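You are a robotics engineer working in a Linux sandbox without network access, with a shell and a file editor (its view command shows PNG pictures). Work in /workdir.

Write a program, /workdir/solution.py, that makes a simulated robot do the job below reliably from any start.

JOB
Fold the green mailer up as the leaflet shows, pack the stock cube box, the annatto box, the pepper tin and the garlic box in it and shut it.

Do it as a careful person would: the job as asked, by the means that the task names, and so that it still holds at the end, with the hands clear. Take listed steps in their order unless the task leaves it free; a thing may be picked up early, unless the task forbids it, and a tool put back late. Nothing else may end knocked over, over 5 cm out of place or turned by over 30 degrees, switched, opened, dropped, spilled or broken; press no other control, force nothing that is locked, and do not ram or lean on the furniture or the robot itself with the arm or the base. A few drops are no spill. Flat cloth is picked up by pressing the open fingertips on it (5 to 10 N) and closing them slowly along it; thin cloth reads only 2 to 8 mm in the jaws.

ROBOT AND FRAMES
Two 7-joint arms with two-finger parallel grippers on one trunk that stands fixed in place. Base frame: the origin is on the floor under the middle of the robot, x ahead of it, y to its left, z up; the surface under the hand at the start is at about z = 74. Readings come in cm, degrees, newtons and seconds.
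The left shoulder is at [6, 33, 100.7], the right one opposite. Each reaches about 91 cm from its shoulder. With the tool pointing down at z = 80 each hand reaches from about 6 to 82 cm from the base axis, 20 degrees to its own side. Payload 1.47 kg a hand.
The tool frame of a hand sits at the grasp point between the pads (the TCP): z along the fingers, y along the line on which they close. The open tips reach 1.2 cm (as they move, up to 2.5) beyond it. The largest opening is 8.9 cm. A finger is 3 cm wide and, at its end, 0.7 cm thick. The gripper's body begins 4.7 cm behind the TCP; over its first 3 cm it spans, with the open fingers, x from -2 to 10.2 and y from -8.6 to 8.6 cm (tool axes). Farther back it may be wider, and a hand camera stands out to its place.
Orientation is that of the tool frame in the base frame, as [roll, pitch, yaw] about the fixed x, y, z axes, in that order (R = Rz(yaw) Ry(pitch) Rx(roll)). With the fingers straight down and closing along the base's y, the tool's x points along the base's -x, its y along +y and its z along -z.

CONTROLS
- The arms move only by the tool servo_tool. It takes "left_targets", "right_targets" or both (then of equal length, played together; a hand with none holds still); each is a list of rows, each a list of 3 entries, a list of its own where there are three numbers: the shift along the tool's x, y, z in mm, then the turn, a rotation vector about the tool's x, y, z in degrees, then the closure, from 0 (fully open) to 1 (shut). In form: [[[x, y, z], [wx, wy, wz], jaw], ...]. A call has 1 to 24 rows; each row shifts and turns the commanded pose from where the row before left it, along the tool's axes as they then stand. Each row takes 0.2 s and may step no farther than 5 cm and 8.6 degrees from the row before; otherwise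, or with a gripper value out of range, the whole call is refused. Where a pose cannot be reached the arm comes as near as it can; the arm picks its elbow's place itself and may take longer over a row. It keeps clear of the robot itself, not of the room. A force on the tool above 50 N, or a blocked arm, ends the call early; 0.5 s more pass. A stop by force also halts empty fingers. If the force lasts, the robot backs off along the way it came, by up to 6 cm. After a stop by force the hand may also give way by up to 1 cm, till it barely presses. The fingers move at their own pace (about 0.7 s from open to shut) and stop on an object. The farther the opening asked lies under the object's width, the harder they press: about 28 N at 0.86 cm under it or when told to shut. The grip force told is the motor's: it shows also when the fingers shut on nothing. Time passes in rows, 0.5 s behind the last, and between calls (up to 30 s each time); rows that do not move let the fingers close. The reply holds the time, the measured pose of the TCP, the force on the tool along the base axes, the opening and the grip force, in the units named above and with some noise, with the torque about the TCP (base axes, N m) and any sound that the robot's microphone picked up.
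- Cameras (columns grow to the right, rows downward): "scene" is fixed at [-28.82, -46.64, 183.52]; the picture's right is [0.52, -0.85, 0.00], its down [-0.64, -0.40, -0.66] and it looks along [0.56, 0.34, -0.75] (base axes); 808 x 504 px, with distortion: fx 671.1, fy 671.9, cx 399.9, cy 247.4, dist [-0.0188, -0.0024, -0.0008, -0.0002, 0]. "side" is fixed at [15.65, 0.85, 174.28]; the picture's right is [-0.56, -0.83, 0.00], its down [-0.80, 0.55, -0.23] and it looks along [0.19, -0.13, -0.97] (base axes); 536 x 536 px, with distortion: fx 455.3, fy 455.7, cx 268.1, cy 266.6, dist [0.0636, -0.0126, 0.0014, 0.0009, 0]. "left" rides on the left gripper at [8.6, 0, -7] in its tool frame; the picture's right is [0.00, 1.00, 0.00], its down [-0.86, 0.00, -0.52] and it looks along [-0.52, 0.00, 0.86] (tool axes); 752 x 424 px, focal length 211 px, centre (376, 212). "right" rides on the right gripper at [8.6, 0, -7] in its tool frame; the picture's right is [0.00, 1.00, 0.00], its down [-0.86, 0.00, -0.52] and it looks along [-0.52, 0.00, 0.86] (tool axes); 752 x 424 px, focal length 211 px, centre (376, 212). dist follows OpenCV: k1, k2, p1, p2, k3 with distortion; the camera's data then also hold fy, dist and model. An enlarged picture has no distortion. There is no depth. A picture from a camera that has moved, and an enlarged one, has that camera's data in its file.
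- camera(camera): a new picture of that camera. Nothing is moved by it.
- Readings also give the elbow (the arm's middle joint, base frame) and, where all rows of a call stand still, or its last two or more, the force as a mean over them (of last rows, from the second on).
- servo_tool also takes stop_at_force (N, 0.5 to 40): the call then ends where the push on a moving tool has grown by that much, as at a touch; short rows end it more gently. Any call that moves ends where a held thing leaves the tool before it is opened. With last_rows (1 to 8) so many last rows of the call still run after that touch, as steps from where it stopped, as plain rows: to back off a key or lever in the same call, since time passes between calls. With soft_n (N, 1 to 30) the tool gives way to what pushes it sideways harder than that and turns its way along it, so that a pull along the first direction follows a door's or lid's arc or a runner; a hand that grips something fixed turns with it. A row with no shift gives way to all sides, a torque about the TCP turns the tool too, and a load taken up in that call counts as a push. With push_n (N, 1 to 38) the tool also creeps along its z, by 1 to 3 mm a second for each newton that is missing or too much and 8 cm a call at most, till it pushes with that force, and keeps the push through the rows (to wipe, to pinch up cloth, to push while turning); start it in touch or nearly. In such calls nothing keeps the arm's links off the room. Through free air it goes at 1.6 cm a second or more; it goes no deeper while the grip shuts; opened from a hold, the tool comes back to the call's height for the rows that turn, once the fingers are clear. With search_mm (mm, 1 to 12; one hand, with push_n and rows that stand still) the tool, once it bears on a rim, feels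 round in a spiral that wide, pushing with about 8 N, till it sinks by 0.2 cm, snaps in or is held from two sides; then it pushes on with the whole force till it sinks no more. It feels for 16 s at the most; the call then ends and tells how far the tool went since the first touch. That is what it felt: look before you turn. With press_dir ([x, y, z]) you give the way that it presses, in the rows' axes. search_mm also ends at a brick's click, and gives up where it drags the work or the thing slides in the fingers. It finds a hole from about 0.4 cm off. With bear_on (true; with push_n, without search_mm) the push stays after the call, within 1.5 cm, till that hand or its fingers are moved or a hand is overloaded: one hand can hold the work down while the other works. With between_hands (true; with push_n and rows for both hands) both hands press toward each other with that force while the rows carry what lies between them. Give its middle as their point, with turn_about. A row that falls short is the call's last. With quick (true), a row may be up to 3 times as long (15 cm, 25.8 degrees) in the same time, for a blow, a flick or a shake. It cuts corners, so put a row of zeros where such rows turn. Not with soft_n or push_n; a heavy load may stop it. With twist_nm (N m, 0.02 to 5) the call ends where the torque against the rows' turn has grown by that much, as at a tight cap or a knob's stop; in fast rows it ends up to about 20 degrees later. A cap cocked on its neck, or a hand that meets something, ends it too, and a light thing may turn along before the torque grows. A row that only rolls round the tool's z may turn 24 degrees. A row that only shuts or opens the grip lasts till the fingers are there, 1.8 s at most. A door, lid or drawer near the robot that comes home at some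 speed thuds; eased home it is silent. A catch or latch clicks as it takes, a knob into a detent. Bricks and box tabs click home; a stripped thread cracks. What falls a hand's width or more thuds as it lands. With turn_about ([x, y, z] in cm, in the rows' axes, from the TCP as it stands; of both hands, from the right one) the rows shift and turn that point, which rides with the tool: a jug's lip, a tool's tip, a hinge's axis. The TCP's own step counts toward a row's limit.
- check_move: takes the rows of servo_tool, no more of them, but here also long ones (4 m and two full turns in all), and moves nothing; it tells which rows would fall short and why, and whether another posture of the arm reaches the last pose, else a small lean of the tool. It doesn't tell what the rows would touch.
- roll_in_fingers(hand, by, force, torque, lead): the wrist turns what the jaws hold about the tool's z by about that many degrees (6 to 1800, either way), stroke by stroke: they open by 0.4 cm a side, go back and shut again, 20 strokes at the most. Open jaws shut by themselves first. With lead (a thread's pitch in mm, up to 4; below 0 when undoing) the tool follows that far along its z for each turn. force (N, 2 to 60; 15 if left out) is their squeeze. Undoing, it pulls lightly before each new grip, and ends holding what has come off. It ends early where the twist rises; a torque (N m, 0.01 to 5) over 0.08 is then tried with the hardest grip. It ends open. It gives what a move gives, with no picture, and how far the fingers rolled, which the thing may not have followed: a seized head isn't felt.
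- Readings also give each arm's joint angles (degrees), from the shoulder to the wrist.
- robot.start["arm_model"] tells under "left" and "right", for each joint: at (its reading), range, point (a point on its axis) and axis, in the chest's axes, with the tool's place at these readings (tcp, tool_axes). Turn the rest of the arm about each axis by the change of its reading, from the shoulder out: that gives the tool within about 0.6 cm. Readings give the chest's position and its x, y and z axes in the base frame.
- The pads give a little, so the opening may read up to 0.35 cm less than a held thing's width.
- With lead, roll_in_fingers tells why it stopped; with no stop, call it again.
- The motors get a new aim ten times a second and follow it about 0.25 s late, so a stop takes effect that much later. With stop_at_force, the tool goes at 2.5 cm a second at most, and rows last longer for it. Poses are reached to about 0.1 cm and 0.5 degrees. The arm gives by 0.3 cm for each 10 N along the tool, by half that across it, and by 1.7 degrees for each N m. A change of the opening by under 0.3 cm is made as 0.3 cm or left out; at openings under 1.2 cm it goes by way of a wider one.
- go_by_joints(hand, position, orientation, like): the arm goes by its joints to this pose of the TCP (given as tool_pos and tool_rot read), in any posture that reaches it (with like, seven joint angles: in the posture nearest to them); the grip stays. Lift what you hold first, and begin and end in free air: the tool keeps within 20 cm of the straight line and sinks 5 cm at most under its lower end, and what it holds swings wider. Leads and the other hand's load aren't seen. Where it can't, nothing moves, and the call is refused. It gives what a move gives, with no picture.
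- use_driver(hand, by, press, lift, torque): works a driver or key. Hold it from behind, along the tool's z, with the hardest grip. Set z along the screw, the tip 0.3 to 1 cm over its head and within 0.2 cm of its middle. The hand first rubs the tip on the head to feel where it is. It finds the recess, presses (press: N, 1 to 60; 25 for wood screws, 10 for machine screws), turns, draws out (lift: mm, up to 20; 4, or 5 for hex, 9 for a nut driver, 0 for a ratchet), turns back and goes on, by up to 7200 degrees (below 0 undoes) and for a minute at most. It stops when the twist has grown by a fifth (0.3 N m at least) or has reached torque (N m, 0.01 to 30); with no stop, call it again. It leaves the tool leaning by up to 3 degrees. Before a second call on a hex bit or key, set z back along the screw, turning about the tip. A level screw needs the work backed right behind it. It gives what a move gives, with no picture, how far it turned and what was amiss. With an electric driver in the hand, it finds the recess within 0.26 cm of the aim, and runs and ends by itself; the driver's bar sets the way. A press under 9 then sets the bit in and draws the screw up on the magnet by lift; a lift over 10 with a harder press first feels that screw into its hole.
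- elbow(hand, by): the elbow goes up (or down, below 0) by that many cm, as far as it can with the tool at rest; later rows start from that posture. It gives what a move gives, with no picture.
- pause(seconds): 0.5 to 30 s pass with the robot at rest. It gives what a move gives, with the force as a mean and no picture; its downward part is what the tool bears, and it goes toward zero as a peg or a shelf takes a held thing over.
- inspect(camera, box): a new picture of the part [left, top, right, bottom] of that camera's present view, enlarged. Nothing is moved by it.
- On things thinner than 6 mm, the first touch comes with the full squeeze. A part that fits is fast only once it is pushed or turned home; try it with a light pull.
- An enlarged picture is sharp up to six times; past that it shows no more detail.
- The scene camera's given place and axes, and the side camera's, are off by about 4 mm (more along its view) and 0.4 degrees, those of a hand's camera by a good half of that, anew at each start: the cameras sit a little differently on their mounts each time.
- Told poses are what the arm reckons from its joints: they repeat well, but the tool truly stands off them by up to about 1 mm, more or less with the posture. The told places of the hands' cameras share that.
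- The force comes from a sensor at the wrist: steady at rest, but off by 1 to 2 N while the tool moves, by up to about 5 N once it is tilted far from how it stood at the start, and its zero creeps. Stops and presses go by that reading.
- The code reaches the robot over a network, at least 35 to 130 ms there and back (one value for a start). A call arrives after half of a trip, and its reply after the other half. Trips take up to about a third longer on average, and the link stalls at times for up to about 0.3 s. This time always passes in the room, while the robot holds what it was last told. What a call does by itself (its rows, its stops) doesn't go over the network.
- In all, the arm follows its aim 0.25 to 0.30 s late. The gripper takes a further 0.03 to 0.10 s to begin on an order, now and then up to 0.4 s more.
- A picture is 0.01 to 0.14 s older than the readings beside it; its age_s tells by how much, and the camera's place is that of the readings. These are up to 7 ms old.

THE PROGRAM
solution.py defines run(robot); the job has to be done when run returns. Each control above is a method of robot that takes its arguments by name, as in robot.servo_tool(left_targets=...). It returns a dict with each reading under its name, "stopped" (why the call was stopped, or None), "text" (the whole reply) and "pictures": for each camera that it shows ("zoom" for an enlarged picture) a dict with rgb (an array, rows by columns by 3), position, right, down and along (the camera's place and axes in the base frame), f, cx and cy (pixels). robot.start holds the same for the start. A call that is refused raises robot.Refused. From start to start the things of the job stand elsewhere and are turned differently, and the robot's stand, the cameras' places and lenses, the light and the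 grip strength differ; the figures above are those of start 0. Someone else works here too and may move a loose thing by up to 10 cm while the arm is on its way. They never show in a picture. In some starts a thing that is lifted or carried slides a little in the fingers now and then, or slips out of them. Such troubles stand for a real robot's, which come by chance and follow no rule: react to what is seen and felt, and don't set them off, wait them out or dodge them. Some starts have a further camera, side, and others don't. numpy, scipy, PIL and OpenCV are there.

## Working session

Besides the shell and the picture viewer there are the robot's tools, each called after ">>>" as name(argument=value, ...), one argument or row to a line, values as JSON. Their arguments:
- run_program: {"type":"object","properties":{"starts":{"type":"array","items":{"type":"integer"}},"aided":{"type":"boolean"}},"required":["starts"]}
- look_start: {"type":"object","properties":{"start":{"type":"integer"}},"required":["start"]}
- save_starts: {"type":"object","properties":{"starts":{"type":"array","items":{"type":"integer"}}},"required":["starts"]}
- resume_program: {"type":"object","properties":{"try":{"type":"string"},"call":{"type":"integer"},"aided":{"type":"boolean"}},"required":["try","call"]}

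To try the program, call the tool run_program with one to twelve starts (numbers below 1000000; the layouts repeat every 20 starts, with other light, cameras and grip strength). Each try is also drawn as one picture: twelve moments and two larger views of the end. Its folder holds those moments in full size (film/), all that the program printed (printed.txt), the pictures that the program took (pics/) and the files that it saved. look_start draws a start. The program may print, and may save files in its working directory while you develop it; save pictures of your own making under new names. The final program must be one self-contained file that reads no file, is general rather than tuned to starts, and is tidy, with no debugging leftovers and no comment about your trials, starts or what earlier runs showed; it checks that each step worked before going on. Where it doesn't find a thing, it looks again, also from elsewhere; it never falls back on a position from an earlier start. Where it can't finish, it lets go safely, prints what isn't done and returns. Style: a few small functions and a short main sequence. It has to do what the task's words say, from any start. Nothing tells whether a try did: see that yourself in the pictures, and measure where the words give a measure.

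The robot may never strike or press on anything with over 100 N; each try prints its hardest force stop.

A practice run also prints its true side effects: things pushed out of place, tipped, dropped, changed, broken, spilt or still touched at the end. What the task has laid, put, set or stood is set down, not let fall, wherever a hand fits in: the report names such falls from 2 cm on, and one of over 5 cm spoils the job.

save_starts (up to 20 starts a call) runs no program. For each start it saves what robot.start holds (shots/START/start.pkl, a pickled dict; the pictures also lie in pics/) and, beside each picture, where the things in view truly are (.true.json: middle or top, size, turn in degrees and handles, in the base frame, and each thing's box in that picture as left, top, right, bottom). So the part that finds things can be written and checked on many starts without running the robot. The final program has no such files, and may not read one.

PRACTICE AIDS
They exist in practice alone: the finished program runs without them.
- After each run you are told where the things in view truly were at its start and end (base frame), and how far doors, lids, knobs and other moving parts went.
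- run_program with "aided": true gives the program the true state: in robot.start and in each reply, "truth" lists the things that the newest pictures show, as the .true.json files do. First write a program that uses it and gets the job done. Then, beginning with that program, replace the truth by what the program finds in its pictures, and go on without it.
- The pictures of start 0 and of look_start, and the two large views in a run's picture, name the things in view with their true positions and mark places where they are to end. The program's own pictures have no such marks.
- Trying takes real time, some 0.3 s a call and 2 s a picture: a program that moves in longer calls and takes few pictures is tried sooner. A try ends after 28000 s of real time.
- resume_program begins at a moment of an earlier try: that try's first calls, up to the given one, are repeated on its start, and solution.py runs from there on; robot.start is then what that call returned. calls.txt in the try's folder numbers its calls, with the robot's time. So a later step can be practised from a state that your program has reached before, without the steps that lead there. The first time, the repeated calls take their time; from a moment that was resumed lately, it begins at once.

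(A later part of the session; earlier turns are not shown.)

```bash
cd /workdir && cat my/p3_fold.py
```

```text
BALL = np.array([0, 0, 2.07])  # the middle of the shut fingertips, in the tool's frame


def bulge(axes, way):
    """How far the shut fingertips stand out from their middle in a direction."""
    x, y, z = np.abs(axes.T @ way)
    return max(1.15 * x + 0.68 * y + 0.4 * np.hypot(x, z), 0.8 * x + 1.3 * y - 0.52 * z)


def behind_flap(box, crease, angle, length, depth, axes, gap=0):
    """The pose of shut fingers that hold a flap at an angle, reaching past its edge by a depth."""
    face = max(angle, heading([-axes[:, 2] @ crease.flat, -axes[:, 2] @ crease.fold]))
    way = crease.along(face + 90)
    middle = crease.at(angle, length, HALF) - depth * crease.along(face) - (bulge(axes, way) + gap) * way
    return box.pose(middle, axes, 0, BALL)


def press(arms, box, side, u, v, axes, width, force):
    """Holds the flat card down with the fingertips."""
    clear = 0.6
    arms.fly(side, box.pose([u, v, 2 * HALF + bulge(axes, UP) + clear], axes, width, tip(width) - 0.4 * UP))
    lean_on(arms, side, arms.aim[side][0] - clear * UP, force * UP)


def lean_on(arms, side, touch, force):
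    """Goes to where the hand touches, and on by as much as the arm gives under a force."""
    inward = turn(UP, heading(arms.shoulder[side] - touch)) @ U
    arms.go(side, (touch, None, None), (touch + force[2] * (0.026 * inward - 0.04 * UP), None, None), STAY, STAY, step=0.4)
    arms.bear(side, force, 2)


def let_go(arms, side):
    """Eases a hand's push off and lifts it."""
    place = arms.pose(side)[0]
    arms.go(side, (place, None, None), (place + 2 * UP, None, None), step=1)


def release(arms):
    """Takes both hands off the mailer."""
    for side in sorted(NAME, key=lambda s: s in arms.holds):
        if arms.aim[side][0][2] < ALOFT - 1:
            width = 3.4 if arms.holds.pop(side, None) in GRIPS else arms.aim[side][2]
            eased = *arms.pose(side), width
            arms.go(side, (*eased[:2], None), eased, STAY, STAY, STAY, step=1)
            arms.go(side, drawn_back(eased, 6), step=1.5)
    arms.holds = {}


def hold(arms, box, side, way):
    """Has one hand hold the mailer in the given way, unless it does already."""
    for _ in range(4):
        if arms.holds.get(side) == way:
            return
        if arms.holds:
            release(arms)
            look(arms, box)
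        seen = box.place
        arms.holds[side] = way
        way(arms, box, side)
        look(arms, box)
        if np.linalg.norm(box.place - seen) > 1:
            release(arms)
            look(arms, box)
    raise Failed("the mailer does not stay in its place")


def peel(arms, box, side, crease, length, camera, force):
    """Lifts a flap that lies flat: a pad pushes on its edge and takes it along the arc by friction."""
    top, follow, width, axes = 40, 0.4, 8.5, turn(crease.axis, -3.8) @ tool(camera)
    pad = tip(width, np.sign(axes[:, 1] @ crease.flat))
    edge = crease.at(0, length) - HALF * UP
    arms.fly(side, box.pose(edge + 0.5 * crease.flat + UP, axes, width, pad), 14 * side * box.axes[:, 1])
    arms.shift(side, -1.05 * UP, rest=2, step=0.3)
    arms.bear(side, 4 * UP)
    note(arms, box, f'down {arms.aim[side][0][2]+(arms.aim[side][1]@pad)[2]-74:.2f}')#DEV
    arms.shift(side, -(box.axes @ crease.flat) - 0.05 * UP, rest=2, step=0.3)
    arms.bear(side, box.axes @ ((force + 1.5) * crease.flat + 4 * UP))
    pivot, axis = box.place + box.axes @ crease.point, box.axes @ crease.axis
    for _ in range(16):
        place, axes = arms.pose(side)
        spoke = place + axes @ pad - pivot
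        angle = heading([spoke @ box.axes @ crease.flat, spoke[2] + HALF])
        out = box.axes @ crease.along(angle)
        excess = arms.excess(side, force * out) @ out
        note(arms, box, f'peel {angle:.0f} r{np.linalg.norm(spoke):.2f} ex{excess:.1f}')#DEV
        if angle > top - 3 or excess < -0.85 * force:
            break
        more = min(8, 3 + angle, top - angle)
        lag = arms.aim[side][0] - place + 0.055 * excess * out
        axes = turn(axis, follow * more) @ arms.aim[side][1]
        arms.go(side, (pivot + turn(axis, more) @ spoke - axes @ pad + lag, axes, None), STAY, STAY, step=0.4)
    arms.wait(5)
    arms.shift(side, 4 * box.axes @ crease.along(angle / 2), step=0.6)


def lift(arms, box, side, crease, length, camera, force):
    """Stands a flat flap up against the pad of an open finger."""
    peel(arms, box, side, crease, length, camera, force)
    note(arms, box, 'peeled'); first = 10#DEV

    def push(angle, gap=0):
        done = np.clip((angle - 45) / 45, 0, 1)
        axes = turn(crease.axis, -12 * (1 - done)) @ tool(camera, 0, np.interp(angle, [15, 55], [0, -20]))
        width = 7 - 3 * done
        point = crease.at(angle, length - 0.2, HALF) + (1.6 + 1.2 * done) * axes[:, 2] + gap * crease.flat
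        return box.pose(point, axes, width, tip(width, np.sign(axes[:, 1] @ crease.flat)))

    arms.go(side, push(25, 1.5), push(first, 0.8), step=1.5)
    sweep(arms, box, side, [push(a) for a in np.linspace(first, 88, 15)], 5, step=0.7)


def sweep(arms, box, side, arc, n, **kw):#DEV
    for k in range(0,len(arc),n): arms.go(side, *arc[k:k+n], STAY, STAY, **kw); note(arms, box, k)#DEV


FRONT = Crease([-5.4, -4.5, HALF], -U)
FLOOR = Crease([5.4, -4.5, HALF], -U)


def front_grip(box, tilt, wall=90, width=0, lean=-35):
    """The right hand's grip on the front wall, for a tilt of the floor and a slope of the wall."""
    point = FLOOR.at(tilt, 10.8) + 2.77 * FRONT.along(wall)
    return box.pose(point, turn(V, wall - 90) @ tool(90, 0, lean), width, tip())


def hold_back(arms, box, side):
    """Holds the flat back wall down."""
    press(arms, box, side, 9.3, 0, tool(0, 22, 25), 0, 25)


def crease_walls(arms, box):
    """Swings the floor up from the back wall by the front wall, and lays it down with that wall upright."""
    hold(arms, box, LEFT, hold_back)
    box.hoped = {"back": 43, "front": 83}
    lift(arms, box, RIGHT, FLOOR, 16.57, 90, 7.5)
    arms.go(RIGHT, front_grip(box, 90, width=1.2), front_grip(box, 90), STAY, STAY)
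    arms.holds[RIGHT] = take_front
    arms.wait(5)
    sweep(arms, box, RIGHT, [front_grip(box, a) for a in np.linspace(90, 45, 8)], 4, step=1)
    let_go(arms, LEFT)
    del arms.holds[LEFT]
    park(arms, LEFT, box.place)
    sweep(arms, box, RIGHT, [front_grip(box, a) for a in np.linspace(45, 0, 8)], 8, step=1)
    set_front(arms, box)


def set_front(arms, box):
    """Folds the front wall over as far as it goes, so that it springs back to about upright."""
    hold(arms, box, RIGHT, take_front)
    arc = [front_grip(box, 0, a) for a in np.linspace(90, 141, 8)]
    sweep(arms, box, RIGHT, arc, 8, step=0.6)
    arms.wait(12)
    note(arms, box, 'held')#DEV
    arms.go(RIGHT, *arc[::-1], front_grip(box, 0, 84))
    release(arms)


def hold_flap(arms, box, side):
    """Holds the mailer down by the far end of its right side."""
    press(arms, box, side, 0, -18, turn(UP, 40) @ tool(90, 0, -15), 6, 24)


def set_back(arms, box):
    """Folds the back wall over by the lid, so that it springs back to about upright."""
    crease, axes = Crease([5.4, -3, HALF], U), tool(-90, 0, 20)
    hold(arms, box, RIGHT, hold_flap)
    box.hoped = {"back": 87, ("back ear", LEFT): -11, ("back ear", RIGHT): -11}
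    first = box.state["back"] - 2
    arc = [behind_flap(box, crease, a, 21.35, 2.5, axes) for a in np.linspace(first, 130, 16)]
    arms.fly(LEFT, behind_flap(box, crease, first, 21.35, 2.5, axes, 1))
    arc += [behind_flap(box, crease, a, r, 0, axes) for a, r in ((138, 16.5), (144, 14), (145, 11), (142, 7), (140, 4.8))]
    sweep(arms, box, LEFT, arc[:16], 16, step=1.5)
    sweep(arms, box, LEFT, arc[16:], 4, step=1)
    arms.bear(LEFT, box.axes @ [6, 0, 14])
    note(arms, box, 'borne')#DEV
    arms.wait(12)
    note(arms, box, 'held')#DEV
    arms.go(LEFT, *arc[:3:-1], step=2)
    release(arms)


def hold_side(arms, box, side):
    """Holds the mailer down astride the crease of a side that lies flat."""
    press(arms, box, side, -1.5, 11 * side, tool(180), 6.5, 22)


def poke_ear(box, side, wall, angle, gap=0):
    """The pose that holds an ear at an angle. The back ear is hooked by one finger, to keep clear of the wing."""
    back = wall == "back"
    axes, shift = folded(box.state)[wall]
    crease = Crease(axes @ [8.6 if back else -7.2, 9 * side, HALF] + shift, side * V, axes @ UP)
    lean = (np.interp(angle, [20, 70], [-9, -15]), np.interp(angle, [60, 120], [23, 12])) if back else (0, 12)
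    axes, width = tool(90, lean[0], lean[1] * side), SPAN * back
    behind = HALF + bulge(axes, crease.along(angle + 90)) - 0.35 * back + gap
    middle = crease.at(angle, np.interp(angle, [10, 70, 150], [4.7, 4.2, 4.2]), behind)
    return box.pose(middle, axes, width, tip(width, 1) + [0, 0.35 * back, -0.4])


def fold_ear(arms, box, side, wall):
    """Pushes the ear of the front or back wall round, so that it springs back to about square."""
    hold(arms, box, -side, hold_side if side == RIGHT else take_ears)
    box.hoped = {(f"{wall} ear", side): 91}
    first = box.state[f"{wall} ear", side]
    arc = [poke_ear(box, side, wall, a) for a in np.linspace(first, 158, 16)]
    start = poke_ear(box, side, wall, first, 0.5)
    arms.fly(side, moved(start, 3 * side * box.axes[:, 1]))
    arms.go(side, start, step=2)
    sweep(arms, box, side, arc, 8, step=1)
    arms.wait(8)
    arms.go(side, *arc[:9:-1], drawn_back(arc[10], 4))


def take_front(arms, box, side, lean=-35):
    """Takes the standing front wall in the hand."""
    grip = front_grip(box, 0, box.state["front"], 4, lean)
    arms.fly(side, drawn_back(grip, 5))
    arms.go(side, grip, (None, None, 1.5), (None, None, 0), STAY, STAY, step=1)


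def take_front_from_above(arms, box, side):
    take_front(arms, box, side, -10)


def nudge(arms, box, wall):
    """Pushes a wall that leans out upright."""
    hold(arms, box, RIGHT, hold_flap)
    box.hoped = {wall: 87}
    way, length = (U, 21.35) if wall == "back" else (-U, 5.77)
    crease, axes = Crease(5.4 * way + [0, 3, HALF], way), tool(-90, 0, 10)
    start = behind_flap(box, crease, box.state[wall], length, 2, axes, 1.2)
    arms.fly(LEFT, start)
    sweep(arms, box, LEFT, [behind_flap(box, crease, 98, length, 2, axes)], 3, step=1)
    arms.wait(4)
    sweep(arms, box, LEFT, [start], 2, step=0.7)


def take_ears(arms, box, side):
    """Takes both ears of a side in the hand."""
    arms.fly(side, box.pose([0, 9 * side, 1], tool(180, -6), 3))
    arms.go(side, (None, None, 1.3), (None, None, 0), STAY, STAY)


def tilted(box, pose, side, angle):
    """A pose turned about the crease opposite a side, so that this side rises."""
    pivot, spin = box.place + box.axes @ [0, -9.33 * side, 0], turn(box.axes[:, 0], angle * side)
    return pivot + spin @ (pose[0] - pivot), spin @ pose[1], pose[2]


def roll_side(arms, box, side):
    """Raises a side wall, rolls its inner half over the ears and squeezes it home."""
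    crease = Crease([-1.2, 9.33 * side, HALF], side * V)

    def push(angle, gap=0):
        twist, lean = np.interp(angle, [40, 80], [90, 0]), np.interp(angle, [30, 60], [15, 4])
        return behind_flap(box, crease, angle, 12.2, 2.6, tool(180 + twist * side, 0, lean * side), gap)

    def roll(v, h, width, lean=0):
        return box.pose([-1.2, v * side, h], tool(180, 0, lean * side), width, tip(width, -side))

    hold(arms, box, -side, take_ears if side == LEFT else take_side)
    level, arms.clicks = arms.aim[-side], 0
    arms.go(-side, tilted(box, level, side, 8), step=0.5)
    arms.fly(side, moved(push(20), 2.3 * side * box.axes[:, 1]))
    arms.go(side, push(20, 0.3), step=1)
    note(arms, box, 'behind')#DEV
    arms.go(-side, level, STAY, step=0.25)
    note(arms, box, 'down')#DEV
    sweep(arms, box, side, [push(a) for a in range(25, 90, 5)], 14, step=1)
    sweep(arms, box, side, [roll(*f) for f in (
        (10.6, 10.2, 3), (8.25, 10.7, 5), (6, 10.4, 6), (4.6, 8.5, 6.3), (4.1, 6.4, 6.3), (4.45, 4.5, 5.3), (5.5, 2.85, 4.2, -3),
        (6.7, 1.9, 3.1, -5))], 2, step=0.5)
    for h in (1.7, 1.3, 1, 1):
        sweep(arms, box, side, [roll(7, h, 2.7, -5), roll(8.4, h + 0.1, 1.3, -4), roll(8.97, h + 0.1, 0), STAY, STAY], 5, step=0.3)
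        print('  w',arms.read(side, "gripper_width"))#DEV
        if arms.read(side, "gripper_width") < 1.2:
            break
    else:
        raise Stuck(f"the {NAME[side]} wall does not roll home")
    arms.go(side, roll(7.5, 2, 3), STAY, STAY, roll(7.5, 8, 3), step=1.5)
    box.settle({("outer", side): 90, ("top", side): 72, ("inner", side): 107})


def click_home(arms, box, side):
    """Presses on top of a rolled side wall, and listens for its tabs to click."""
    above, home = (box.pose([0, 8.75 * side, h], tool(180, -6)) for h in (7.5, 5.3))
    arms.fly(side, above)
    arms.go(side, home, STAY, STAY, step=0.4)
    note(arms, box, 'pressed')#DEV
    arms.go(side, above, step=1)
    if arms.clicks:
        box.settle({(panel, side): 90 for panel in ("outer", "top", "inner", "front ear", "back ear")})


def take_side(arms, box, side):
    """Takes a rolled side wall in the hand, clear of the wing above it."""
    u, lean = (-2.6, -20) if box.state["wing", side] > 20 else (-1.2, 0)
    arms.fly(side, box.pose([u, 8.97 * side, 2.5], tool(180, lean), 3.4))
    arms.go(side, (None, None, 1.8), (None, None, 0), STAY, STAY)


def poke_wing(box, side, angle, gap=0):
    """The pose that holds a wing at an angle; the lid gives a little under the push."""
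    lid = box.state["lid"] + np.interp(angle, [0, 30, 90, 150], [0, 11, 2, -12])
    axes, shift = folded({**box.state, "lid": lid})["lid"]
    crease = Crease(axes @ [17.2, 8.21 * side, HALF] + shift, side * V, axes @ UP)
    axes = tool(90, np.interp(angle, [50, 120], [0, -14]), 18 * side)
    middle = crease.at(angle, np.interp(angle, [10, 70], [4.5, 3.9]), HALF + bulge(axes, crease.along(angle + 90)) + gap)
    return box.pose(middle, axes, 0, BALL)


def fold_wing(arms, box, side):
    hold(arms, box, -side, take_side)
    box.hoped = {("wing", side): 95}
    first = box.state["wing", side]
    arc = [poke_wing(box, side, a) for a in np.linspace(first, 160, 16)]
    arms.fly(side, poke_wing(box, side, first, 1))
    sweep(arms, box, side, arc, 8, step=1)
    arms.wait(8)
    arms.go(side, *arc[:8:-1], drawn_back(arc[9], 4))


LID = Crease([5.4, 0, 5.96], UP, -U)


def push_lid(box, angle, gap=0):
    axes = tool(90, np.interp(angle, [30, 60], [-33, -8]))
    return behind_flap(box, LID, angle, 15.5, np.interp(angle, [0, 80], [1, 6]), axes, gap)


def lower_lid(arms, box):
    box.hoped = {"lid": 49}
    arms.fly(RIGHT, push_lid(box, box.state["lid"], 1))
    sweep(arms, box, RIGHT, [push_lid(box, a) for a in np.linspace(box.state["lid"], 84, 12)], 6, step=0.7)
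    arms.wait(8)
    arms.go(RIGHT, push_lid(box, 60), push_lid(box, 45, 2), step=1.5)


def hold_hinge(arms, box, side):
    """Holds the box down with the left fingertips on the hinge of the lid."""
    touch = box.pose([5.5, 1.5, 6.08], tool(0, 33), 6.5, tip(6.5) - 0.2 * U)
    arms.fly(side, moved(touch, UP))
    lean_on(arms, side, touch[0], box.axes @ [5, 0, 16])
    note(arms, box, 'backed')#DEV


def tuck_crease(lid):
    return Crease(LID.at(lid, 10.45), LID.along(lid), LID.along(lid + 90))


def crease_tuck(arms, box):
    """Bends the tuck down over the front wall, then folds it under by its edge while the lid rises."""
    def flank(point):
        return box.pose(point - 1.5 * V, tool(180, 5, -6), 0, tip() - [1.55, 0, 0])

    def by_edge(*angles):
        return [flank(tuck_crease(lid).at(tuck, 5.09) + [0.15, 0, -1.2]) for lid, tuck in angles]

    hold(arms, box, LEFT, hold_hinge)
    box.hoped = {"lid": 57, "tuck": 58}
    arc = [flank(LID.at(a, 15.5) + [2, 0, HALF]) for a in np.linspace(box.state["lid"], 88, 6)]
    arms.fly(RIGHT, moved(arc[0], box.axes @ [-3, -6, 2]), -6 * box.axes[:, 1])
    arms.go(RIGHT, moved(arc[0], 2 * UP))
    sweep(arms, box, RIGHT, [*arc, flank([-8.5, 0, 5.5]), flank([-8.5, 0, 4]), flank([-8.45, 0, 3]), flank([-8.45, 0, 1.9])], 5, step=0.5)
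    sweep(arms, box, RIGHT, by_edge((76, 60), (68, 75), (60, 94)), 3, step=0.5)
    arms.wait(8)
    sweep(arms, box, RIGHT, by_edge((58, 75), (57, 58), (57, 42)), 3, step=0.5)
    arms.go(RIGHT, flank([-9.5, 0, 10]), flank([-10.5, 0, 12]), flank([-10.5, -10, 14]), step=1.5)


def tuck_in(arms, box):
    """Leads the tuck in behind the front wall with a fingertip, and presses the lid down."""
    def on_tuck(lid, tuck, radius=4, gap=0):
        return box.pose(tuck_crease(lid).at(tuck, radius, HALF + 0.4 + gap), tool(180, -10), 0, BALL - [1.15, 0, 0])

    hold(arms, box, LEFT, hold_hinge)
    box.hoped = {"lid": 89, "tuck": 91}
    lid, tuck = box.state["lid"], box.state["tuck"]
    arms.fly(RIGHT, moved(on_tuck(lid, tuck, 4.2, 4), -10 * box.axes[:, 1]))
    arms.go(RIGHT, on_tuck(lid, tuck, 4.2, 2))
    sweep(arms, box, RIGHT, [on_tuck(*f) for f in (
        (lid, tuck, 4.2), (66, 64, 4.1), (66, 80, 3.9), (60, 94, 3.7), (58, 110, 3.6, -0.15), (68, 105, 3.6, -0.15), (68, 105, 3.6, 1.5))], 5, step=0.4)
    sweep(arms, box, RIGHT, [box.pose([u, 0, h], tool(180, -5)) for u, h in ((-8, 12), (-3.3, 11), (-3.8, 8), (-4, 5.95))], 4, step=0.5)
    arms.wait(12)
    note(arms, box, 'held')#DEV
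    release(arms)


GRIPS = take_front, take_front_from_above, take_ears, take_side
```

```bash
cd /workdir && cat my/p4_pack.py my/p5_main.py my/p9_dev.py
```

```text
class Item:
    """A thing to find by its size and by the ranges of its redness and yellowness."""

    def __init__(self, name, size, *tints):
        self.name, self.size, self.tints = name, size, np.array(tints)
        self.place = self.heading = None

    def outline(self):
        return rim(np.array([(1, 1, 0), (1, -1, 0), (-1, -1, 0), (-1, 1, 0)]) * self.size / 2, self.size[0] / 8)

    def locate(self, box, views, near, span):
        """Looks for it round about a place. True if one of the pictures shows it."""
        flat, out = self.outline()
        inside, outside = (np.concatenate([flat + by * out + (self.size[2] + 0.3) * UP for by in rings])
                           for rings in ((-0.1, -0.3, -0.8), (0.2, 0.5, 0.9)))
        best = least = 0.42
        for view in views:
            colour = np.mean([((view.tint > low) & (view.tint < high)).all(2) for low, high in self.tints], 0)
            colour = cv2.morphologyEx(np.float32(colour * view.lit), cv2.MORPH_CLOSE, np.ones((3, 3), np.uint8))
            state = {**box.state, "x": near[0], "y": near[1]}
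            for grid in ((span, 90, 1), (1.2, 20, 0.15)):
                score, state = search(state, [(view, colour)], inside, outside, *grid)
            if score > best:
                best, self.place, self.heading = score, np.array([state["x"], state["y"], TABLE]), state["heading"]
        spot_note(self,best)#DEV
        return best > least


def find_items(arms, box):
    """Finds the board to the right of the mailer, and the things on it."""
    board = Item("seasoning board", (30, 12, 1), [(0.08, 0.15), (0.25, 0.45)])
    items = [Item("stock cube box", (6.6, 3.4, 1.7), [(-0.05, 0.5), (0.35, 3)]),
             Item("annatto box", (5.8, 3.6, 1.7), [(0.3, -0.2), (3, 0.24)]),
             Item("pepper tin", (5.4, 3.6, 1.6), [(-3, -3), (-0.04, -0.07)]),
             Item("garlic box", (6.2, 3.4, 1.6), [(-0.06, 0.035), (0.08, 0.17)], [(-0.06, -0.05), (0.08, 0.17)])]
    views = []
    for beside in ([10, -10, 0], [6, -24, 0], [20, -16, 0], [0, -4, 0]):
        park(arms, RIGHT, box.place + beside)
        views.append(snap(arms, "right"))
        if len(views) > 1 and board.locate(box, views, box.place + [10, -33, 0], 20) and all(
                item.locate(box, views, board.place, 15) for item in items):
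            return board, items
    raise Failed("the things to pack were not found")


def best_spot(arms, box, board, width, depth):
    """The place and heading at which both arms work best on a mailer of this half width, clear of the board."""
    x, y, angle = (grid.ravel() for grid in np.meshgrid(
        box.home[0] + np.arange(depth + 1), box.home[1] + np.arange(-16, 15), np.arange(-12, 33, 3)))
    fence = (board.outline()[0] @ turn(UP, board.heading).T + board.place) @ [1, 1j, 0]

    def points(part, *local):
        now = [box.state[key] + part * (goal - box.state[key]) for key, goal in zip(PLACE, (x, y, angle))]
        return (now[0] + 1j * now[1])[:, None] + np.exp(1j * np.radians(now[2]))[:, None] * np.array(local)

    def room(part):
        flank = points(part, *(u - 1j * v for u in (-6, 0, 6) for v in (width, width - 6)))
        return np.abs(flank[:, :, None] - fence).min((1, 2))

    def short(by):
        return np.maximum(by, 0) ** 2

    cost = 0.02 * np.abs(points(1, 0) - points(0, 0))[:, 0] ** 2 + 10 * short(6 - room(1))
    cost += 10 * sum(short(np.minimum(room(0), 3) - room(part)) for part in (0.25, 0.5, 0.75))
    facing = 0
    for side in NAME:
        shoulder = complex(*arms.shoulder[side][:2])
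        reach = np.abs(points(1, -7 + 20j * side, -1 + 30j * side, -7 + 10j * side, -3 + 0j) - shoulder)
        cost += (short(25 - reach) * (width > 15) + short(reach - 65)).sum(1)
        facing += np.angle(points(1, 0)[:, 0] - shoulder, deg=True) / 2
    k = np.argmin(cost + 0.03 * (angle - facing) ** 2)
    return np.array([x[k], y[k], TABLE]), angle[k]


def shift_mailer(arms, box, board, way, width, depth):
    """Slides the mailer over the table to where the arms work best."""
    for _ in range(3):
        place, angle = best_spot(arms, box, board, width, depth)
        print('SPOT',box.place[:2],round(box.state['heading']),'->',place[:2],angle,*[((arms.shoulder[s]-place)@turn(UP,angle))[:2].round() for s in NAME])#DEV
        if np.linalg.norm(place - box.place) < 2.5 and abs(angle - box.state["heading"]) < 5:
            return
        hold(arms, box, RIGHT, way)
        grip, spins = arms.aim[RIGHT], [(t, turn(UP, t * (angle - box.state["heading"]))) for t in np.linspace(0, 1, 9)]
        arms.go(RIGHT, *[(box.place + t * (place - box.place) + spin @ (grip[0] - box.place), spin @ grip[1], None)
                         for t, spin in spins], step=1)
        box.state.update(x=place[0], y=place[1], heading=angle)
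        release(arms)
        look(arms, box)


def over(place, camera, h, width):
    """The hand's pose over a place on the table, leaning as it must to keep clear of the lid."""
    axes = turn(UP, camera) @ tool(0, 14)
    return place + h * UP - axes @ tip(3.5), axes, width


def beside_box(box, camera, h, width):
    return over(box.place - 24 * box.axes[:, 1], camera, h, width)


def grip_heading(arms, box, item):
    """Of the two ways to take a thing, the one that suits the wrist and keeps the camera off the leaflet."""
    bearing = heading(item.place - arms.shoulder[RIGHT])

    def cost(camera):
        way = turn(UP, camera) @ U
        reach = np.linalg.norm((item.place + 6 * way - arms.shoulder[RIGHT])[:2])
        leaflet = np.linalg.norm((item.place + 13 * way - box.home - 33 * U) / [1, 2.5, 1])
        return (max(24 - reach, reach - 64, 0) + max(abs(camera - bearing) - 165, 0) / 5 + 2 * max(14 - leaflet, 0)
                - camera / 360)

    return min((bearing + wrap(item.heading + flip - bearing - 22) + 22 for flip in (0, 180)), key=cost)


def pick(arms, box, item):
    """Takes a thing across its width, after a last look from just above it."""
    for _ in range(4):
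        seen, camera = item.place, grip_heading(arms, box, item)
        arms.fly(RIGHT, beside_box(box, np.clip(camera, -120, 190), 14, SPAN))
        arms.go(RIGHT, over(seen, camera, 14, SPAN), over(seen, camera, 7, SPAN), STAY, STAY, step=3)
        if not item.locate(box, [snap(arms, "right")], seen, 11):
            seek(arms, box, item)
        elif np.linalg.norm(item.place - seen) < 2 and abs(wrap(item.heading - camera, 180)) < 15:
            break
        arms.go(RIGHT, over(seen, camera, 14, SPAN), beside_box(box, np.clip(camera, -120, 190), 14, SPAN))
    camera, width = camera + wrap(item.heading - camera, 180), item.size[1] + 1.6
    arms.go(RIGHT, over(item.place, camera, 4.5, width), STAY, STAY, step=1)
    if not arms.go(RIGHT, over(item.place, camera, 0.6, width), step=0.3, stop_at_force=4):
        arms.shift(RIGHT, 0.3 * UP)
    arms.go(RIGHT, (None, None, 0), STAY, STAY)
    print('   grip',arms.read(RIGHT,'gripper_width'),'%.1f'%(arms.aim[RIGHT][0][2]-76.4))#DEV
    arms.holds[RIGHT] = pick
    arms.go(RIGHT, over(item.place, camera, 4.2, 0), step=1)
    check_grip(arms, item)
    return camera


def seek(arms, box, item):
    """Looks from farther off, and from several sides, for a thing that is not where it was."""
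    for aside in ([0, 19, 0], [-9, 12, 0], [6, 24, 0]):
        park(arms, RIGHT, item.place + aside)
        if item.locate(box, [snap(arms, "right")], item.place, 14):
            return
    raise Failed(f"the {item.name} was not found")


def check_grip(arms, item):
    if arms.read(RIGHT, "gripper_width") < 1:
        del arms.holds[RIGHT]
        raise Failed(f"the {item.name} is not in the hand")


def put_in(arms, box, item, v):
    """Carries a thing low over the table into the mailer, and sets it down by touch."""
    camera = pick(arms, box, item)
    for angle in np.linspace(np.clip(camera, -120, 190), box.state["heading"] + 180, 3):
        arms.go(RIGHT, beside_box(box, angle, 4.2, 0), step=2.5)
    look(arms, box)
    path = [box.pose(point, tool(180, -14)) for point in (
        (-3, -14, 4.2), (-3, -13.5, 7.6), (-3, v, 7.6), (0.2, v, 7.6), (0.2, v, 5), (0.2, v, 0.3))]
    arms.go(RIGHT, *path[:-1], step=2.5)
    check_grip(arms, item)
    arms.go(RIGHT, path[-1], step=0.3, stop_at_force=3)
    print('set %.1f'%(arms.aim[RIGHT][0][2]-76.4))#DEV
    arms.go(RIGHT, (None, None, arms.read(RIGHT, "gripper_width") + 1.2), STAY, STAY, STAY)
    del arms.holds[RIGHT]
    arms.go(RIGHT, *[(place, None, None) for place, _, _ in path[3:1:-1]], step=1.5)


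def attempt(arms, box, step, *details):
    """Does a step and looks at what came of it."""
    print('STEP',arms.robot.n,step.__name__,*[getattr(d,'name',d) for d in details])#DEV
    try:
        step(arms, box, *details)
    except (Failed, arms.robot.Refused) as why:
        print("Trying again:", why)
        release(arms)
    return look(arms, box)


def until(arms, box, least, step, *details):
    """Does a step, again if need be, until the pictures show the panels at least at the given angles."""
    tries = 0
    while any(box.state[panel] < angle for panel, angle in least.items()):
        if (tries := tries + 1) > 3:
            raise Stuck(f"{step.__name__.replace('_', ' ')} did not work")
        attempt(arms, box, step, *details)


def pack(arms, box, item, v):
    """Puts a thing in, again if need be, until the pictures show it in the mailer."""
    if np.linalg.norm(item.place-box.place)<7: return#DEV
    if not any(item.locate(box, attempt(arms, box, put_in, item, v), box.place, 5) for _ in range(4)):
        raise Stuck(f"the {item.name} is not in the mailer")


def main(arms, box):
    find_mailer(arms, box)
    board, items = find_items(arms, box)
    until(arms, box, {"front": 60, "back": 25}, crease_walls)
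    until(arms, box, {"front": 78}, set_front)
    until(arms, box, {"back": 80}, set_back)
    shift_mailer(arms, box, board, take_front_from_above, 22, 11)
    for wall in ("front", "back"):
        until(arms, box, {(f"{wall} ear", RIGHT): 80}, fold_ear, RIGHT, wall)
    until(arms, box, {"back": 85}, nudge, "back")
    until(arms, box, {"front": 81}, nudge, "front")
    for wall in ("front", "back"):
        until(arms, box, {(f"{wall} ear", LEFT): 80}, fold_ear, LEFT, wall)
    for side in (LEFT, RIGHT):
        until(arms, box, {("outer", side): 90}, roll_side, side)
        until(arms, box, {("top", side): 90}, click_home, side)
    box.settle({"front": 90, "back": 90})
    for side in (RIGHT, LEFT):
        until(arms, box, {("wing", side): 89}, fold_wing, side)
    shift_mailer(arms, box, board, take_side, 10, 3)
    release(arms)
    look(arms, box)
    for item, v in zip(items, (3, -3, -3, 3)):
        pack(arms, box, item, v)
    until(arms, box, {"lid": 40}, lower_lid)
    until(arms, box, {"tuck": 48}, crease_tuck)
    until(arms, box, {"lid": 84}, tuck_in)


import builtins, pickle
np.set_printoptions(precision=1, suppress=True, linewidth=200)
def print(*a):
    with open('log.txt','a') as f: builtins.print(*a,file=f)
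def truth(r):
    T={t['name'].replace('green mailer ',''):t for t in r.get('truth',[])}; m=T.get('green mailer')
    for wall,e,kids in(('front wall',-1,('left front ear','right front ear')),('back wall',1,('lid','left back ear','right back ear'))):
        for k in kids:
            if m and not m['tilt'] and wall not in T and k in T and T[k]['pivot'][2]>75:
                p=turn(UP,m['yaw']+90).T@(np.array(T[k]['pivot'])-m['centre']); a=np.array(T[k]['axis'])@turn(UP,m['yaw']+90)
                T[wall]={'now':heading([p[0]*e-5.4,p[2]]) if k=='lid' else heading(np.sign(a[2])*a[[0,2]]*[e,1])}
    return T
KEY={'front wall':'front','back wall':'back','lid':'lid','tuck flap':'tuck'}
for s_ in NAME: KEY.update({f'{NAME[s_]} {a}':(b,s_) for a,b in{'front ear':'front ear','back ear':'back ear','outer wall':'outer','wall top':'top','inner wall':'inner','lid wing':'wing'}.items()})
def abbr(k): return k if isinstance(k,str) else NAME[k[1]][0].upper()+''.join(w[0] for w in k[0].split())
def true_state(r):
    T=truth(r); s={KEY[n]:t['now'] for n,t in T.items() if 'now' in t}
    if 'green mailer' in T: m=T['green mailer']; s.update(x=m['centre'][0],y=m['centre'][1],heading=wrap(m['yaw']+90))
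    return s
def note(arms,box,tag):
    T=truth(arms.reply); m=T.get('green mailer'); o=[' ',tag]
    now={abbr(KEY[n]):t['now'] for n,t in T.items() if 'now' in t}; old=note.__dict__
    o+=[f'{k}={a:.0f}' for k,a in now.items() if abs(a-old.get(k,0))>1.5]; old.update({k:a for k,a in now.items() if abs(a-old.get(k,0))>1.5})
    o+=[f'F{NAME[s][0]}{(box.axes.T@arms.excess(s,0)).round().astype(int)}' for s in NAME if np.linalg.norm(arms.excess(s,0))>1.9]
    if m and (np.abs(m['centre']-box.place).max()>.25 or m['tilt']): o+=['M',box.axes.T@(m['centre']-box.place),'%.0f'%wrap(m['yaw']+90-heading(box.axes[:,0])),m['tilt'] or '']
    print(*o)
class Spy:
    def __init__(s,r): s.r=r; s.start=r.start; s.n=0; s.Refused=r.Refused; s.true={}; s.things={}; s.take(r.start)
    def take(s,r):
        s.true.update(true_state(r))
        for n,t in truth(r).items():
            if ('box' in n or 'tin' in n or 'board' in n):
                if n in s.things and s.arms.holds.get(RIGHT)!=pick and np.linalg.norm(np.subtract(t['centre'],s.things[n]['centre']))>.4: print('  MOVED',s.n,n,s.things[n]['centre'],t['centre'])
                s.things[n]=t
    watch=True
    def __getattr__(s,k):
        def f(**kw):
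            r=getattr(s.r,k)(**kw); s.n+=1; s.take(r)
            if 'time' in r:
                with open('joints.txt','a') as g: builtins.print(s.n,k[0],*[np.round(r[f'{h}_joint angles']).astype(int) for h in('left','right')],file=g)
            if r.get('stopped') and 'as was asked' not in r['stopped']: print('  STOP',s.n,r['stopped'][:75])
            for l in r.get('text','').split('\n'):
                if 'heard' in l.lower(): print('  HEARD',s.n,repr(l[:160]))
            return r
        return f
seen_measure=measure; seen_find=find_mailer; seen_snap=snap; LOOKS=[]; SHOTS=[]
def snap(arms,camera):
    v=seen_snap(arms,camera); SHOTS.append((camera,v.picture)); return v
def record(box,before,tag):
    T=SPY.true; keys=[k for k in PANELS if k in box.loose or before and k in before['hoped']]
    pickle.dump((tag,SHOTS,before,dict(T),SPY.things),open(f'look{SPY.n:04d}.pkl','wb')); SHOTS.clear()
    if CHEAT: box.state.update({k:T[k] for k in [*PLACE,*keys] if k in T})
    print(tag,SPY.n,box.place[:2],'%.0f'%box.state['heading'],*[f'{abbr(k)}={box.state[k]:.0f}' for k in keys],*[f'!{abbr(k)}{box.state[k]-T[k]:+.1f}' for k in [*PLACE,*keys] if k in T and abs(box.state[k]-T[k])>{'x':.24,'y':.24,'heading':1.2,'back':2.5,'lid':3}.get(k,4)])
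    A=SPY.arms; pickle.dump((box.__dict__,{k:v for k,v in A.__dict__.items() if k not in('robot','holds')},{s:w.__name__ for s,w in A.holds.items()},SPY.true,SPY.things,SPY.n),open(f'box{SPY.n:04d}.pkl','wb'))
def measure(box,views):
    before=pickle.loads(pickle.dumps(box.__dict__))
    if CHEAT: box.hoped={}
    else: seen_measure(box,views)
    record(box,before,'LOOK')
def find_mailer(arms,box):
    if RESUME: return
    seen_find(arms,box); print('mounts',*['%.2f'%v for k,v in box.state.items() if k[0] in('left','right')]); record(box,None,'FIND')
ITEMS=('stock cube box','garlic box','annatto box','pepper tin')
seen_items=find_items
def find_items(arms,box):
    if RESUME:
        its=[Item.__new__(Item) for d in box.items]
        for i,d in zip(its,box.items): i.__dict__=d
        return its[0],its[1:]
    b,its=seen_items(arms,box); box.items=[i.__dict__ for i in [b]+its]; record(box,None,'ITEMS'); return b,its
def spot_note(it,score):
    T=SPY.things.get(it.name)
    if T and it.place is not None:
        e=(it.place-T['centre'])@turn(UP,it.heading); a=wrap(it.heading-T['yaw'],90)
        if score<.5 or it.place@V<SPY.true['y']-12 and (abs(e[:2]*[.5,1]).max()>.6 or abs(a)>6): print('  spot',it.name[:7],'%.2f'%score,e[:2],'%.0f'%a)
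seen_shift=shift_mailer
def shift_mailer(arms,box,board,way,*a):
    if not (RESUME and (box.state['lid']>30 or way!=take_side and box.state['front ear',RIGHT]>50)): seen_shift(arms,box,board,way,*a)
def run(robot):
    import traceback; global SPY
    SPY=Spy(robot); box=Mailer()
    if RESUME:
        arms=Arms.__new__(Arms); box.__dict__,arms.__dict__,h,SPY.true,SPY.things,SPY.n=pickle.load(open(RESUME,'rb')); arms.robot=SPY; arms.holds={s:globals()[w] for s,w in h.items()}
    else: arms=Arms(SPY)
    SPY.arms=arms
    try: main(arms,box); print('DONE')
    except Exception: print(''.join(l for l in traceback.format_exc().splitlines(True) if '^^' not in l and 'File' not in l)[-400:],[arms.read(s,'joint angles').round() for s in NAME]); note(arms,box,'fail')
CHEAT=True
RESUME=None
```

```bash
cd /workdir && cat my/ev.py my/draw.py my/brief.sh my/from.sh my/mk.sh my/ed.py; cat my/mock.py
```

```text
# ev.py <glob> [draw calls...] : offline re-run of the looks
from draw import *; import pickle,glob,time,multiprocessing
def load(f):
    tag,shots,before,T,things=pickle.load(open(f,'rb')); return tag,shots,before,T
def one(f):
    tag,shots,before,T=load(f)
    if tag!='LOOK': return
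    box=S.Mailer(); box.__dict__.update(before); B=pickle.load(open(f.replace('look','box'),'rb')); n=2-len(B[2])
    fs=sorted(glob.glob(f[:-8]+'*.pkl')); P=load(fs[fs.index(f)-1])[3]
    box.state.update({k:P[k] for k in box.loose if k in P and abs(P[k]-box.state[k])>6})
    views=[S.View(*s) for s in shots[-n:]]; t=time.time(); hoped=box.hoped; S.seen_measure(box,views)
    return f,box.state,{**box.state,**T},views if DRAW else None,hoped,box.loose,time.time()-t
DRAW=[int(a) for a in sys.argv[2:]]
if __name__=='__main__':
    fs=[f for f in sorted(glob.glob(f'runs/{sys.argv[1]}/look*.pkl')) if not DRAW or int(f[-8:-4]) in DRAW]; ims=[]; last=None; ts=[]
    for r in multiprocessing.Pool(2).imap(one,fs):
        if not r: continue
        f,s,T,views,hoped,loose,t=r; ts.append(t)
        e=[f'{S.abbr(k)}{"*"*(k in hoped)}{s[k]-T[k]:+.{int(k in S.PLACE)}f}' for k in [*S.PLACE,*loose] if abs(s[k]-T[k])>{'x':.24,'y':.24,'heading':1.2,'back':2.5,'lid':3}.get(k,4)]
        if e or DRAW: print('\n'+f[5:-13] if f[:-13]!=last else '',f'<{int(f[-8:-4])}',*e,*(['%.0f/%.0f'%(S.merit(s,views),S.merit(T,views))] if DRAW else []),end='>'); last=f[:-13]
        if DRAW: ims+=[draw(T,v,3) for v in views]
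    if DRAW: sheet(ims,h=380,cols=3)
    print('\nlooks',len(ts),'max %.1fs'%max(ts))
import sys; sys.path[:0]=['/workdir','/workdir/my']
import solution as S, numpy as np, cv2
def draw(state,view,z=2,crop=True):
    im=cv2.resize(view.picture['rgb'][:,:,::-1],None,fx=z,fy=z,interpolation=cv2.INTER_CUBIC)
    p,o,s=S.edges(state,view); f,_,c,m=S.match(state,view,3)
    for a,b,cc,mm in zip(p,s,c,m):
        if b: cv2.circle(im,tuple(((a+.5)*z).round().astype(int).tolist()),2,(0,0,255) if mm>.5 else (0,255,255) if cc>.15 else (255,128,0),-1)
    if crop:
        lo=np.maximum((p[s].min(0)-25)*z,0).astype(int); hi=((p[s].max(0)+25)*z).astype(int); im=im[lo[1]:hi[1],lo[0]:hi[0]]
    return im
def sheet(ims,out='my/m.png',h=480,cols=3):
    ims=[cv2.resize(i,None,fx=h/max(i.shape[0],i.shape[1]*.8),fy=h/max(i.shape[0],i.shape[1]*.8),interpolation=cv2.INTER_AREA) for i in ims]
    W=max(i.shape[1] for i in ims); H=max(i.shape[0] for i in ims); cols=min(cols,len(ims)); M=np.zeros((H*((len(ims)-1)//cols+1),W*cols,3),np.uint8)
    for k,i in enumerate(ims): M[H*(k//cols):,W*(k%cols):][:i.shape[0],:i.shape[1]]=i
    cv2.imwrite(out,M)
# brief.sh nruns : steps, vision errors and troubles only
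cd /workdir; for d in $(ls -dtr runs/*|tail -${1:-1}); do echo "== $d"; python - $d <<'P'
import sys,re
o=[]
for l in open(sys.argv[1]+'/log.txt'):
    l=l.rstrip()
    if l.startswith('STEP'): o.append('|'+l[5:].replace('fold_','').replace(' -1','R').replace(' 1 ','L'))
    elif re.match('LOOK|FIND|ITEMS',l):
        if '!' in l: o.append('<'+l.split()[1]+' '+' '.join(w[1:] for w in l.split() if w[0]=='!')+'>')
    elif 'held thing' in l: o.append('*')
    elif 'HEARD' in l: o.append(l.split('heard:')[-1].strip("' "))
    elif re.match(r'  (STOP|MOVED|SHORT|spot|w )|[^ ]',l) and not re.match('mounts|SPOT|Traceback',l) and 'as was asked' not in l and 'grown' not in l: o.append('\n'*(len(l)>40)+l.strip()[:150])
print(' '.join(o))
P
done; date
# usage: from.sh <run folder name> <call>
cd /workdir; sh my/mk.sh; python - "$1" "$2" <<'P'
import sys,base64
d=open(f'/workdir/runs/{sys.argv[1]}/box{int(sys.argv[2]):04d}.pkl','rb').read()
s=open('/workdir/solution.py').read().replace("pickle.load(open(RESUME,'rb'))","pickle.loads(RESUME)").replace('RESUME=None',f'RESUME={d!r}')
open('/workdir/solution.py','w').write(s)
P
cd /workdir/my; cat p1_rig.py p15_card.py p2_see.py p3_fold.py p4_pack.py ${1:-p5_main.py} p9_dev.py > ../solution.py; cd ..; python -c "import solution"
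class F:
    def __init__(s,n): s.p=f'/workdir/my/{n}.py'; s.s=open(s.p).read()
    def rep(s,a,b):
        assert a in s.s,(s.p,a); s.s=s.s.replace(a,b); open(s.p,'w').write(s.s); return s
    def cut(s,a,b,new):
        i=s.s.index(a); j=s.s.index(b,i) if b else len(s.s); s.s=s.s[:i]+new+s.s[j:]; open(s.p,'w').write(s.s); return s
rig,card,see,fold,pack,main,dev,mock=map(F,('p1_rig','p15_card','p2_see','p3_fold','p4_pack','p5_main','p9_dev','mock'))
import sys,pickle,inspect; sys.path.insert(0,'/workdir/my')
from kin import *; from lay import layouts
G={}; exec(open('/workdir/solution.py').read(),G); G['print']=lambda *a:a[0]=='SPOT' and sys.argv[1:] and print(G['MOCK'].n,*a[1:]); G['note']=lambda *a:None
G['Arms'].excess=lambda s,side,f:np.zeros(3)
class Mock:
    Refused=RuntimeError
    def __init__(s,n,L):
        s.start=pickle.load(open(f'/workdir/shots/{n}/start.pkl','rb')); s.start['truth']=list(L.values()); s.arms={h:Arm(h) for h in('left','right')}; s.n=n; s.t=0; s.out={}; s.k=0
        s.pose={h:(np.array(s.start[h+'_tool_pos']),np.diag([-1.,1,-1]),0) for h in s.arms}
        for h,a in s.arms.items(): a.seed(*s.pose[h][:2])
    def rep(s):
        r={'stopped':None,'text':'click','time':s.t,'truth':s.start['truth']}
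        for h,(p,R,j) in s.pose.items(): r.update({h+'_tool_pos':p,h+'_tool_rot':Rot.from_matrix(R).as_euler('xyz',degrees=True),h+'_contact_force':np.zeros(3),h+'_gripper_width':max(8.88*(1-j),1.1),h+'_joint angles':s.arms[h].q})
        return r
    def pause(s,seconds): s.t+=seconds; return s.rep()
    def go_by_joints(s,hand,position,orientation,like):
        R=Rot.from_euler('xyz',orientation,degrees=True).as_matrix(); s.pose[hand]=(np.array(position,float),R,s.pose[hand][2]); s.arms[hand].q=np.array(like,float); e=s.arms[hand].ik(s.pose[hand][0],R,25)
        if e>.1: o=s.out.setdefault(s.tag()+':'+hand[0],{}); o['SWING']=min(o.get('SWING',9),-e*4)
        return s.rep()
    def tag(s):
        names=[f.function for f in inspect.stack(0)]; names=[n for n in names[2:names.index('main')] if n not in('play','go','shift','<lambda>','<genexpr>','attempt','sweep','until','hold','pack')][::-1]; return '/'.join(names[:2])
    def servo_tool(s,**kw):
        tag=s.tag()
        rows={h:kw[h+'_targets'] for h in s.arms if h+'_targets' in kw}; tag+=':'+''.join(h[0] for h in rows); N=len(next(iter(rows.values()))); s.t+=.2*N+.6
        o=s.out.setdefault(tag,{})
        for i in range(N):
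            for h in rows:
                p,R,_=s.pose[h]; d,w,j=rows[h][i]; s.pose[h]=(p+R@d/10,R@Rot.from_rotvec(w,degrees=True).as_matrix(),j); s.k+=np.linalg.norm(d)/10+np.linalg.norm(w)/3
            c={}
            for h in rows:
                a=s.arms[h]; e=a.track(*s.pose[h][:2]); c[h[0]+'ik']=6.3-e*4
                if e>2: a.seed(*s.pose[h][:2])
                c[h[0]+'J1']=145-abs(a.q[0]); c[h[0]+'J7']=176-abs(a.q[6]); c[h[0]+'J4']=179-a.q[3]
            if s.k>=5 or i==N-1:
                s.k=0; c.update(clearance(s.arms,s.pose)); c['hands']+=3; c['lhand-own']+=1; c['rhand-own']+=1; c['lhand-arm']+=2; c['rhand-arm']+=2
            for k,v in c.items():
                if v<-3 and sys.argv[1:]: print('#',s.n,k,[f.function for f in inspect.stack(0)][3:8],*[np.round(s.pose[h][0]) for h in s.arms],*[s.arms[h].q.round() for h in s.arms])
                if v<5.5: o[k]=min(o.get(k,9),v-5.5)
        return s.rep()
Ls=layouts(); res={}
def measure(box,views):
    box.state.update(box.hoped)
    if ('back ear',-1) in box.hoped and 'back' not in box.hoped: box.state.update(back=70,front=79)
    box.hoped={}
def find_mailer(arms,box):
    m=Ls[arms.robot.n]['green mailer']; T=dict(x=m['centre'][0],y=m['centre'][1],heading=G['wrap'](m['yaw']+90))
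    G.update(refine=lambda s,*a:{**s,**T},relocate=lambda s,*a:s,merit=lambda *a:999); G['seen_find'](arms,box)
def locate(it,box,views,near,span):
    L=Ls[G['MOCK'].n]; P=np.array([L[k]['centre'] for k in G['ITEMS']])
    it.place,it.heading=(P.mean(0),G['heading'](P[1]-P[0])) if 'board' in it.name else (np.array(L[it.name]['centre']),L[it.name]['yaw']); it.place[2]=74; return True
G.update(measure=measure,find_mailer=find_mailer,snap=lambda *a:None,record=lambda *a:None); G['Item'].locate=locate
def one(n):
    m=Mock(n,Ls[n]); G['MOCK']=m; G['main'](G['Arms'](m),G['Mailer']()); return m.out
ns=list(map(int,sys.argv[1:])) or range(20)
for n,out in zip(ns,multiprocessing.Pool(2).map(one,ns,1)):
    for t,o in out.items():
        for k,v in o.items(): res.setdefault(t,{}).setdefault(k,[]).append(f'{n}:{-v:.0f}')
for t,o in res.items(): print(t,'|'.join(k+' '+' '.join(sorted(v,key=lambda e:-int(e.split(':')[1]))[:6])+(f' +{len(v)-6}' if len(v)>6 else '') for k,v in o.items()))
```

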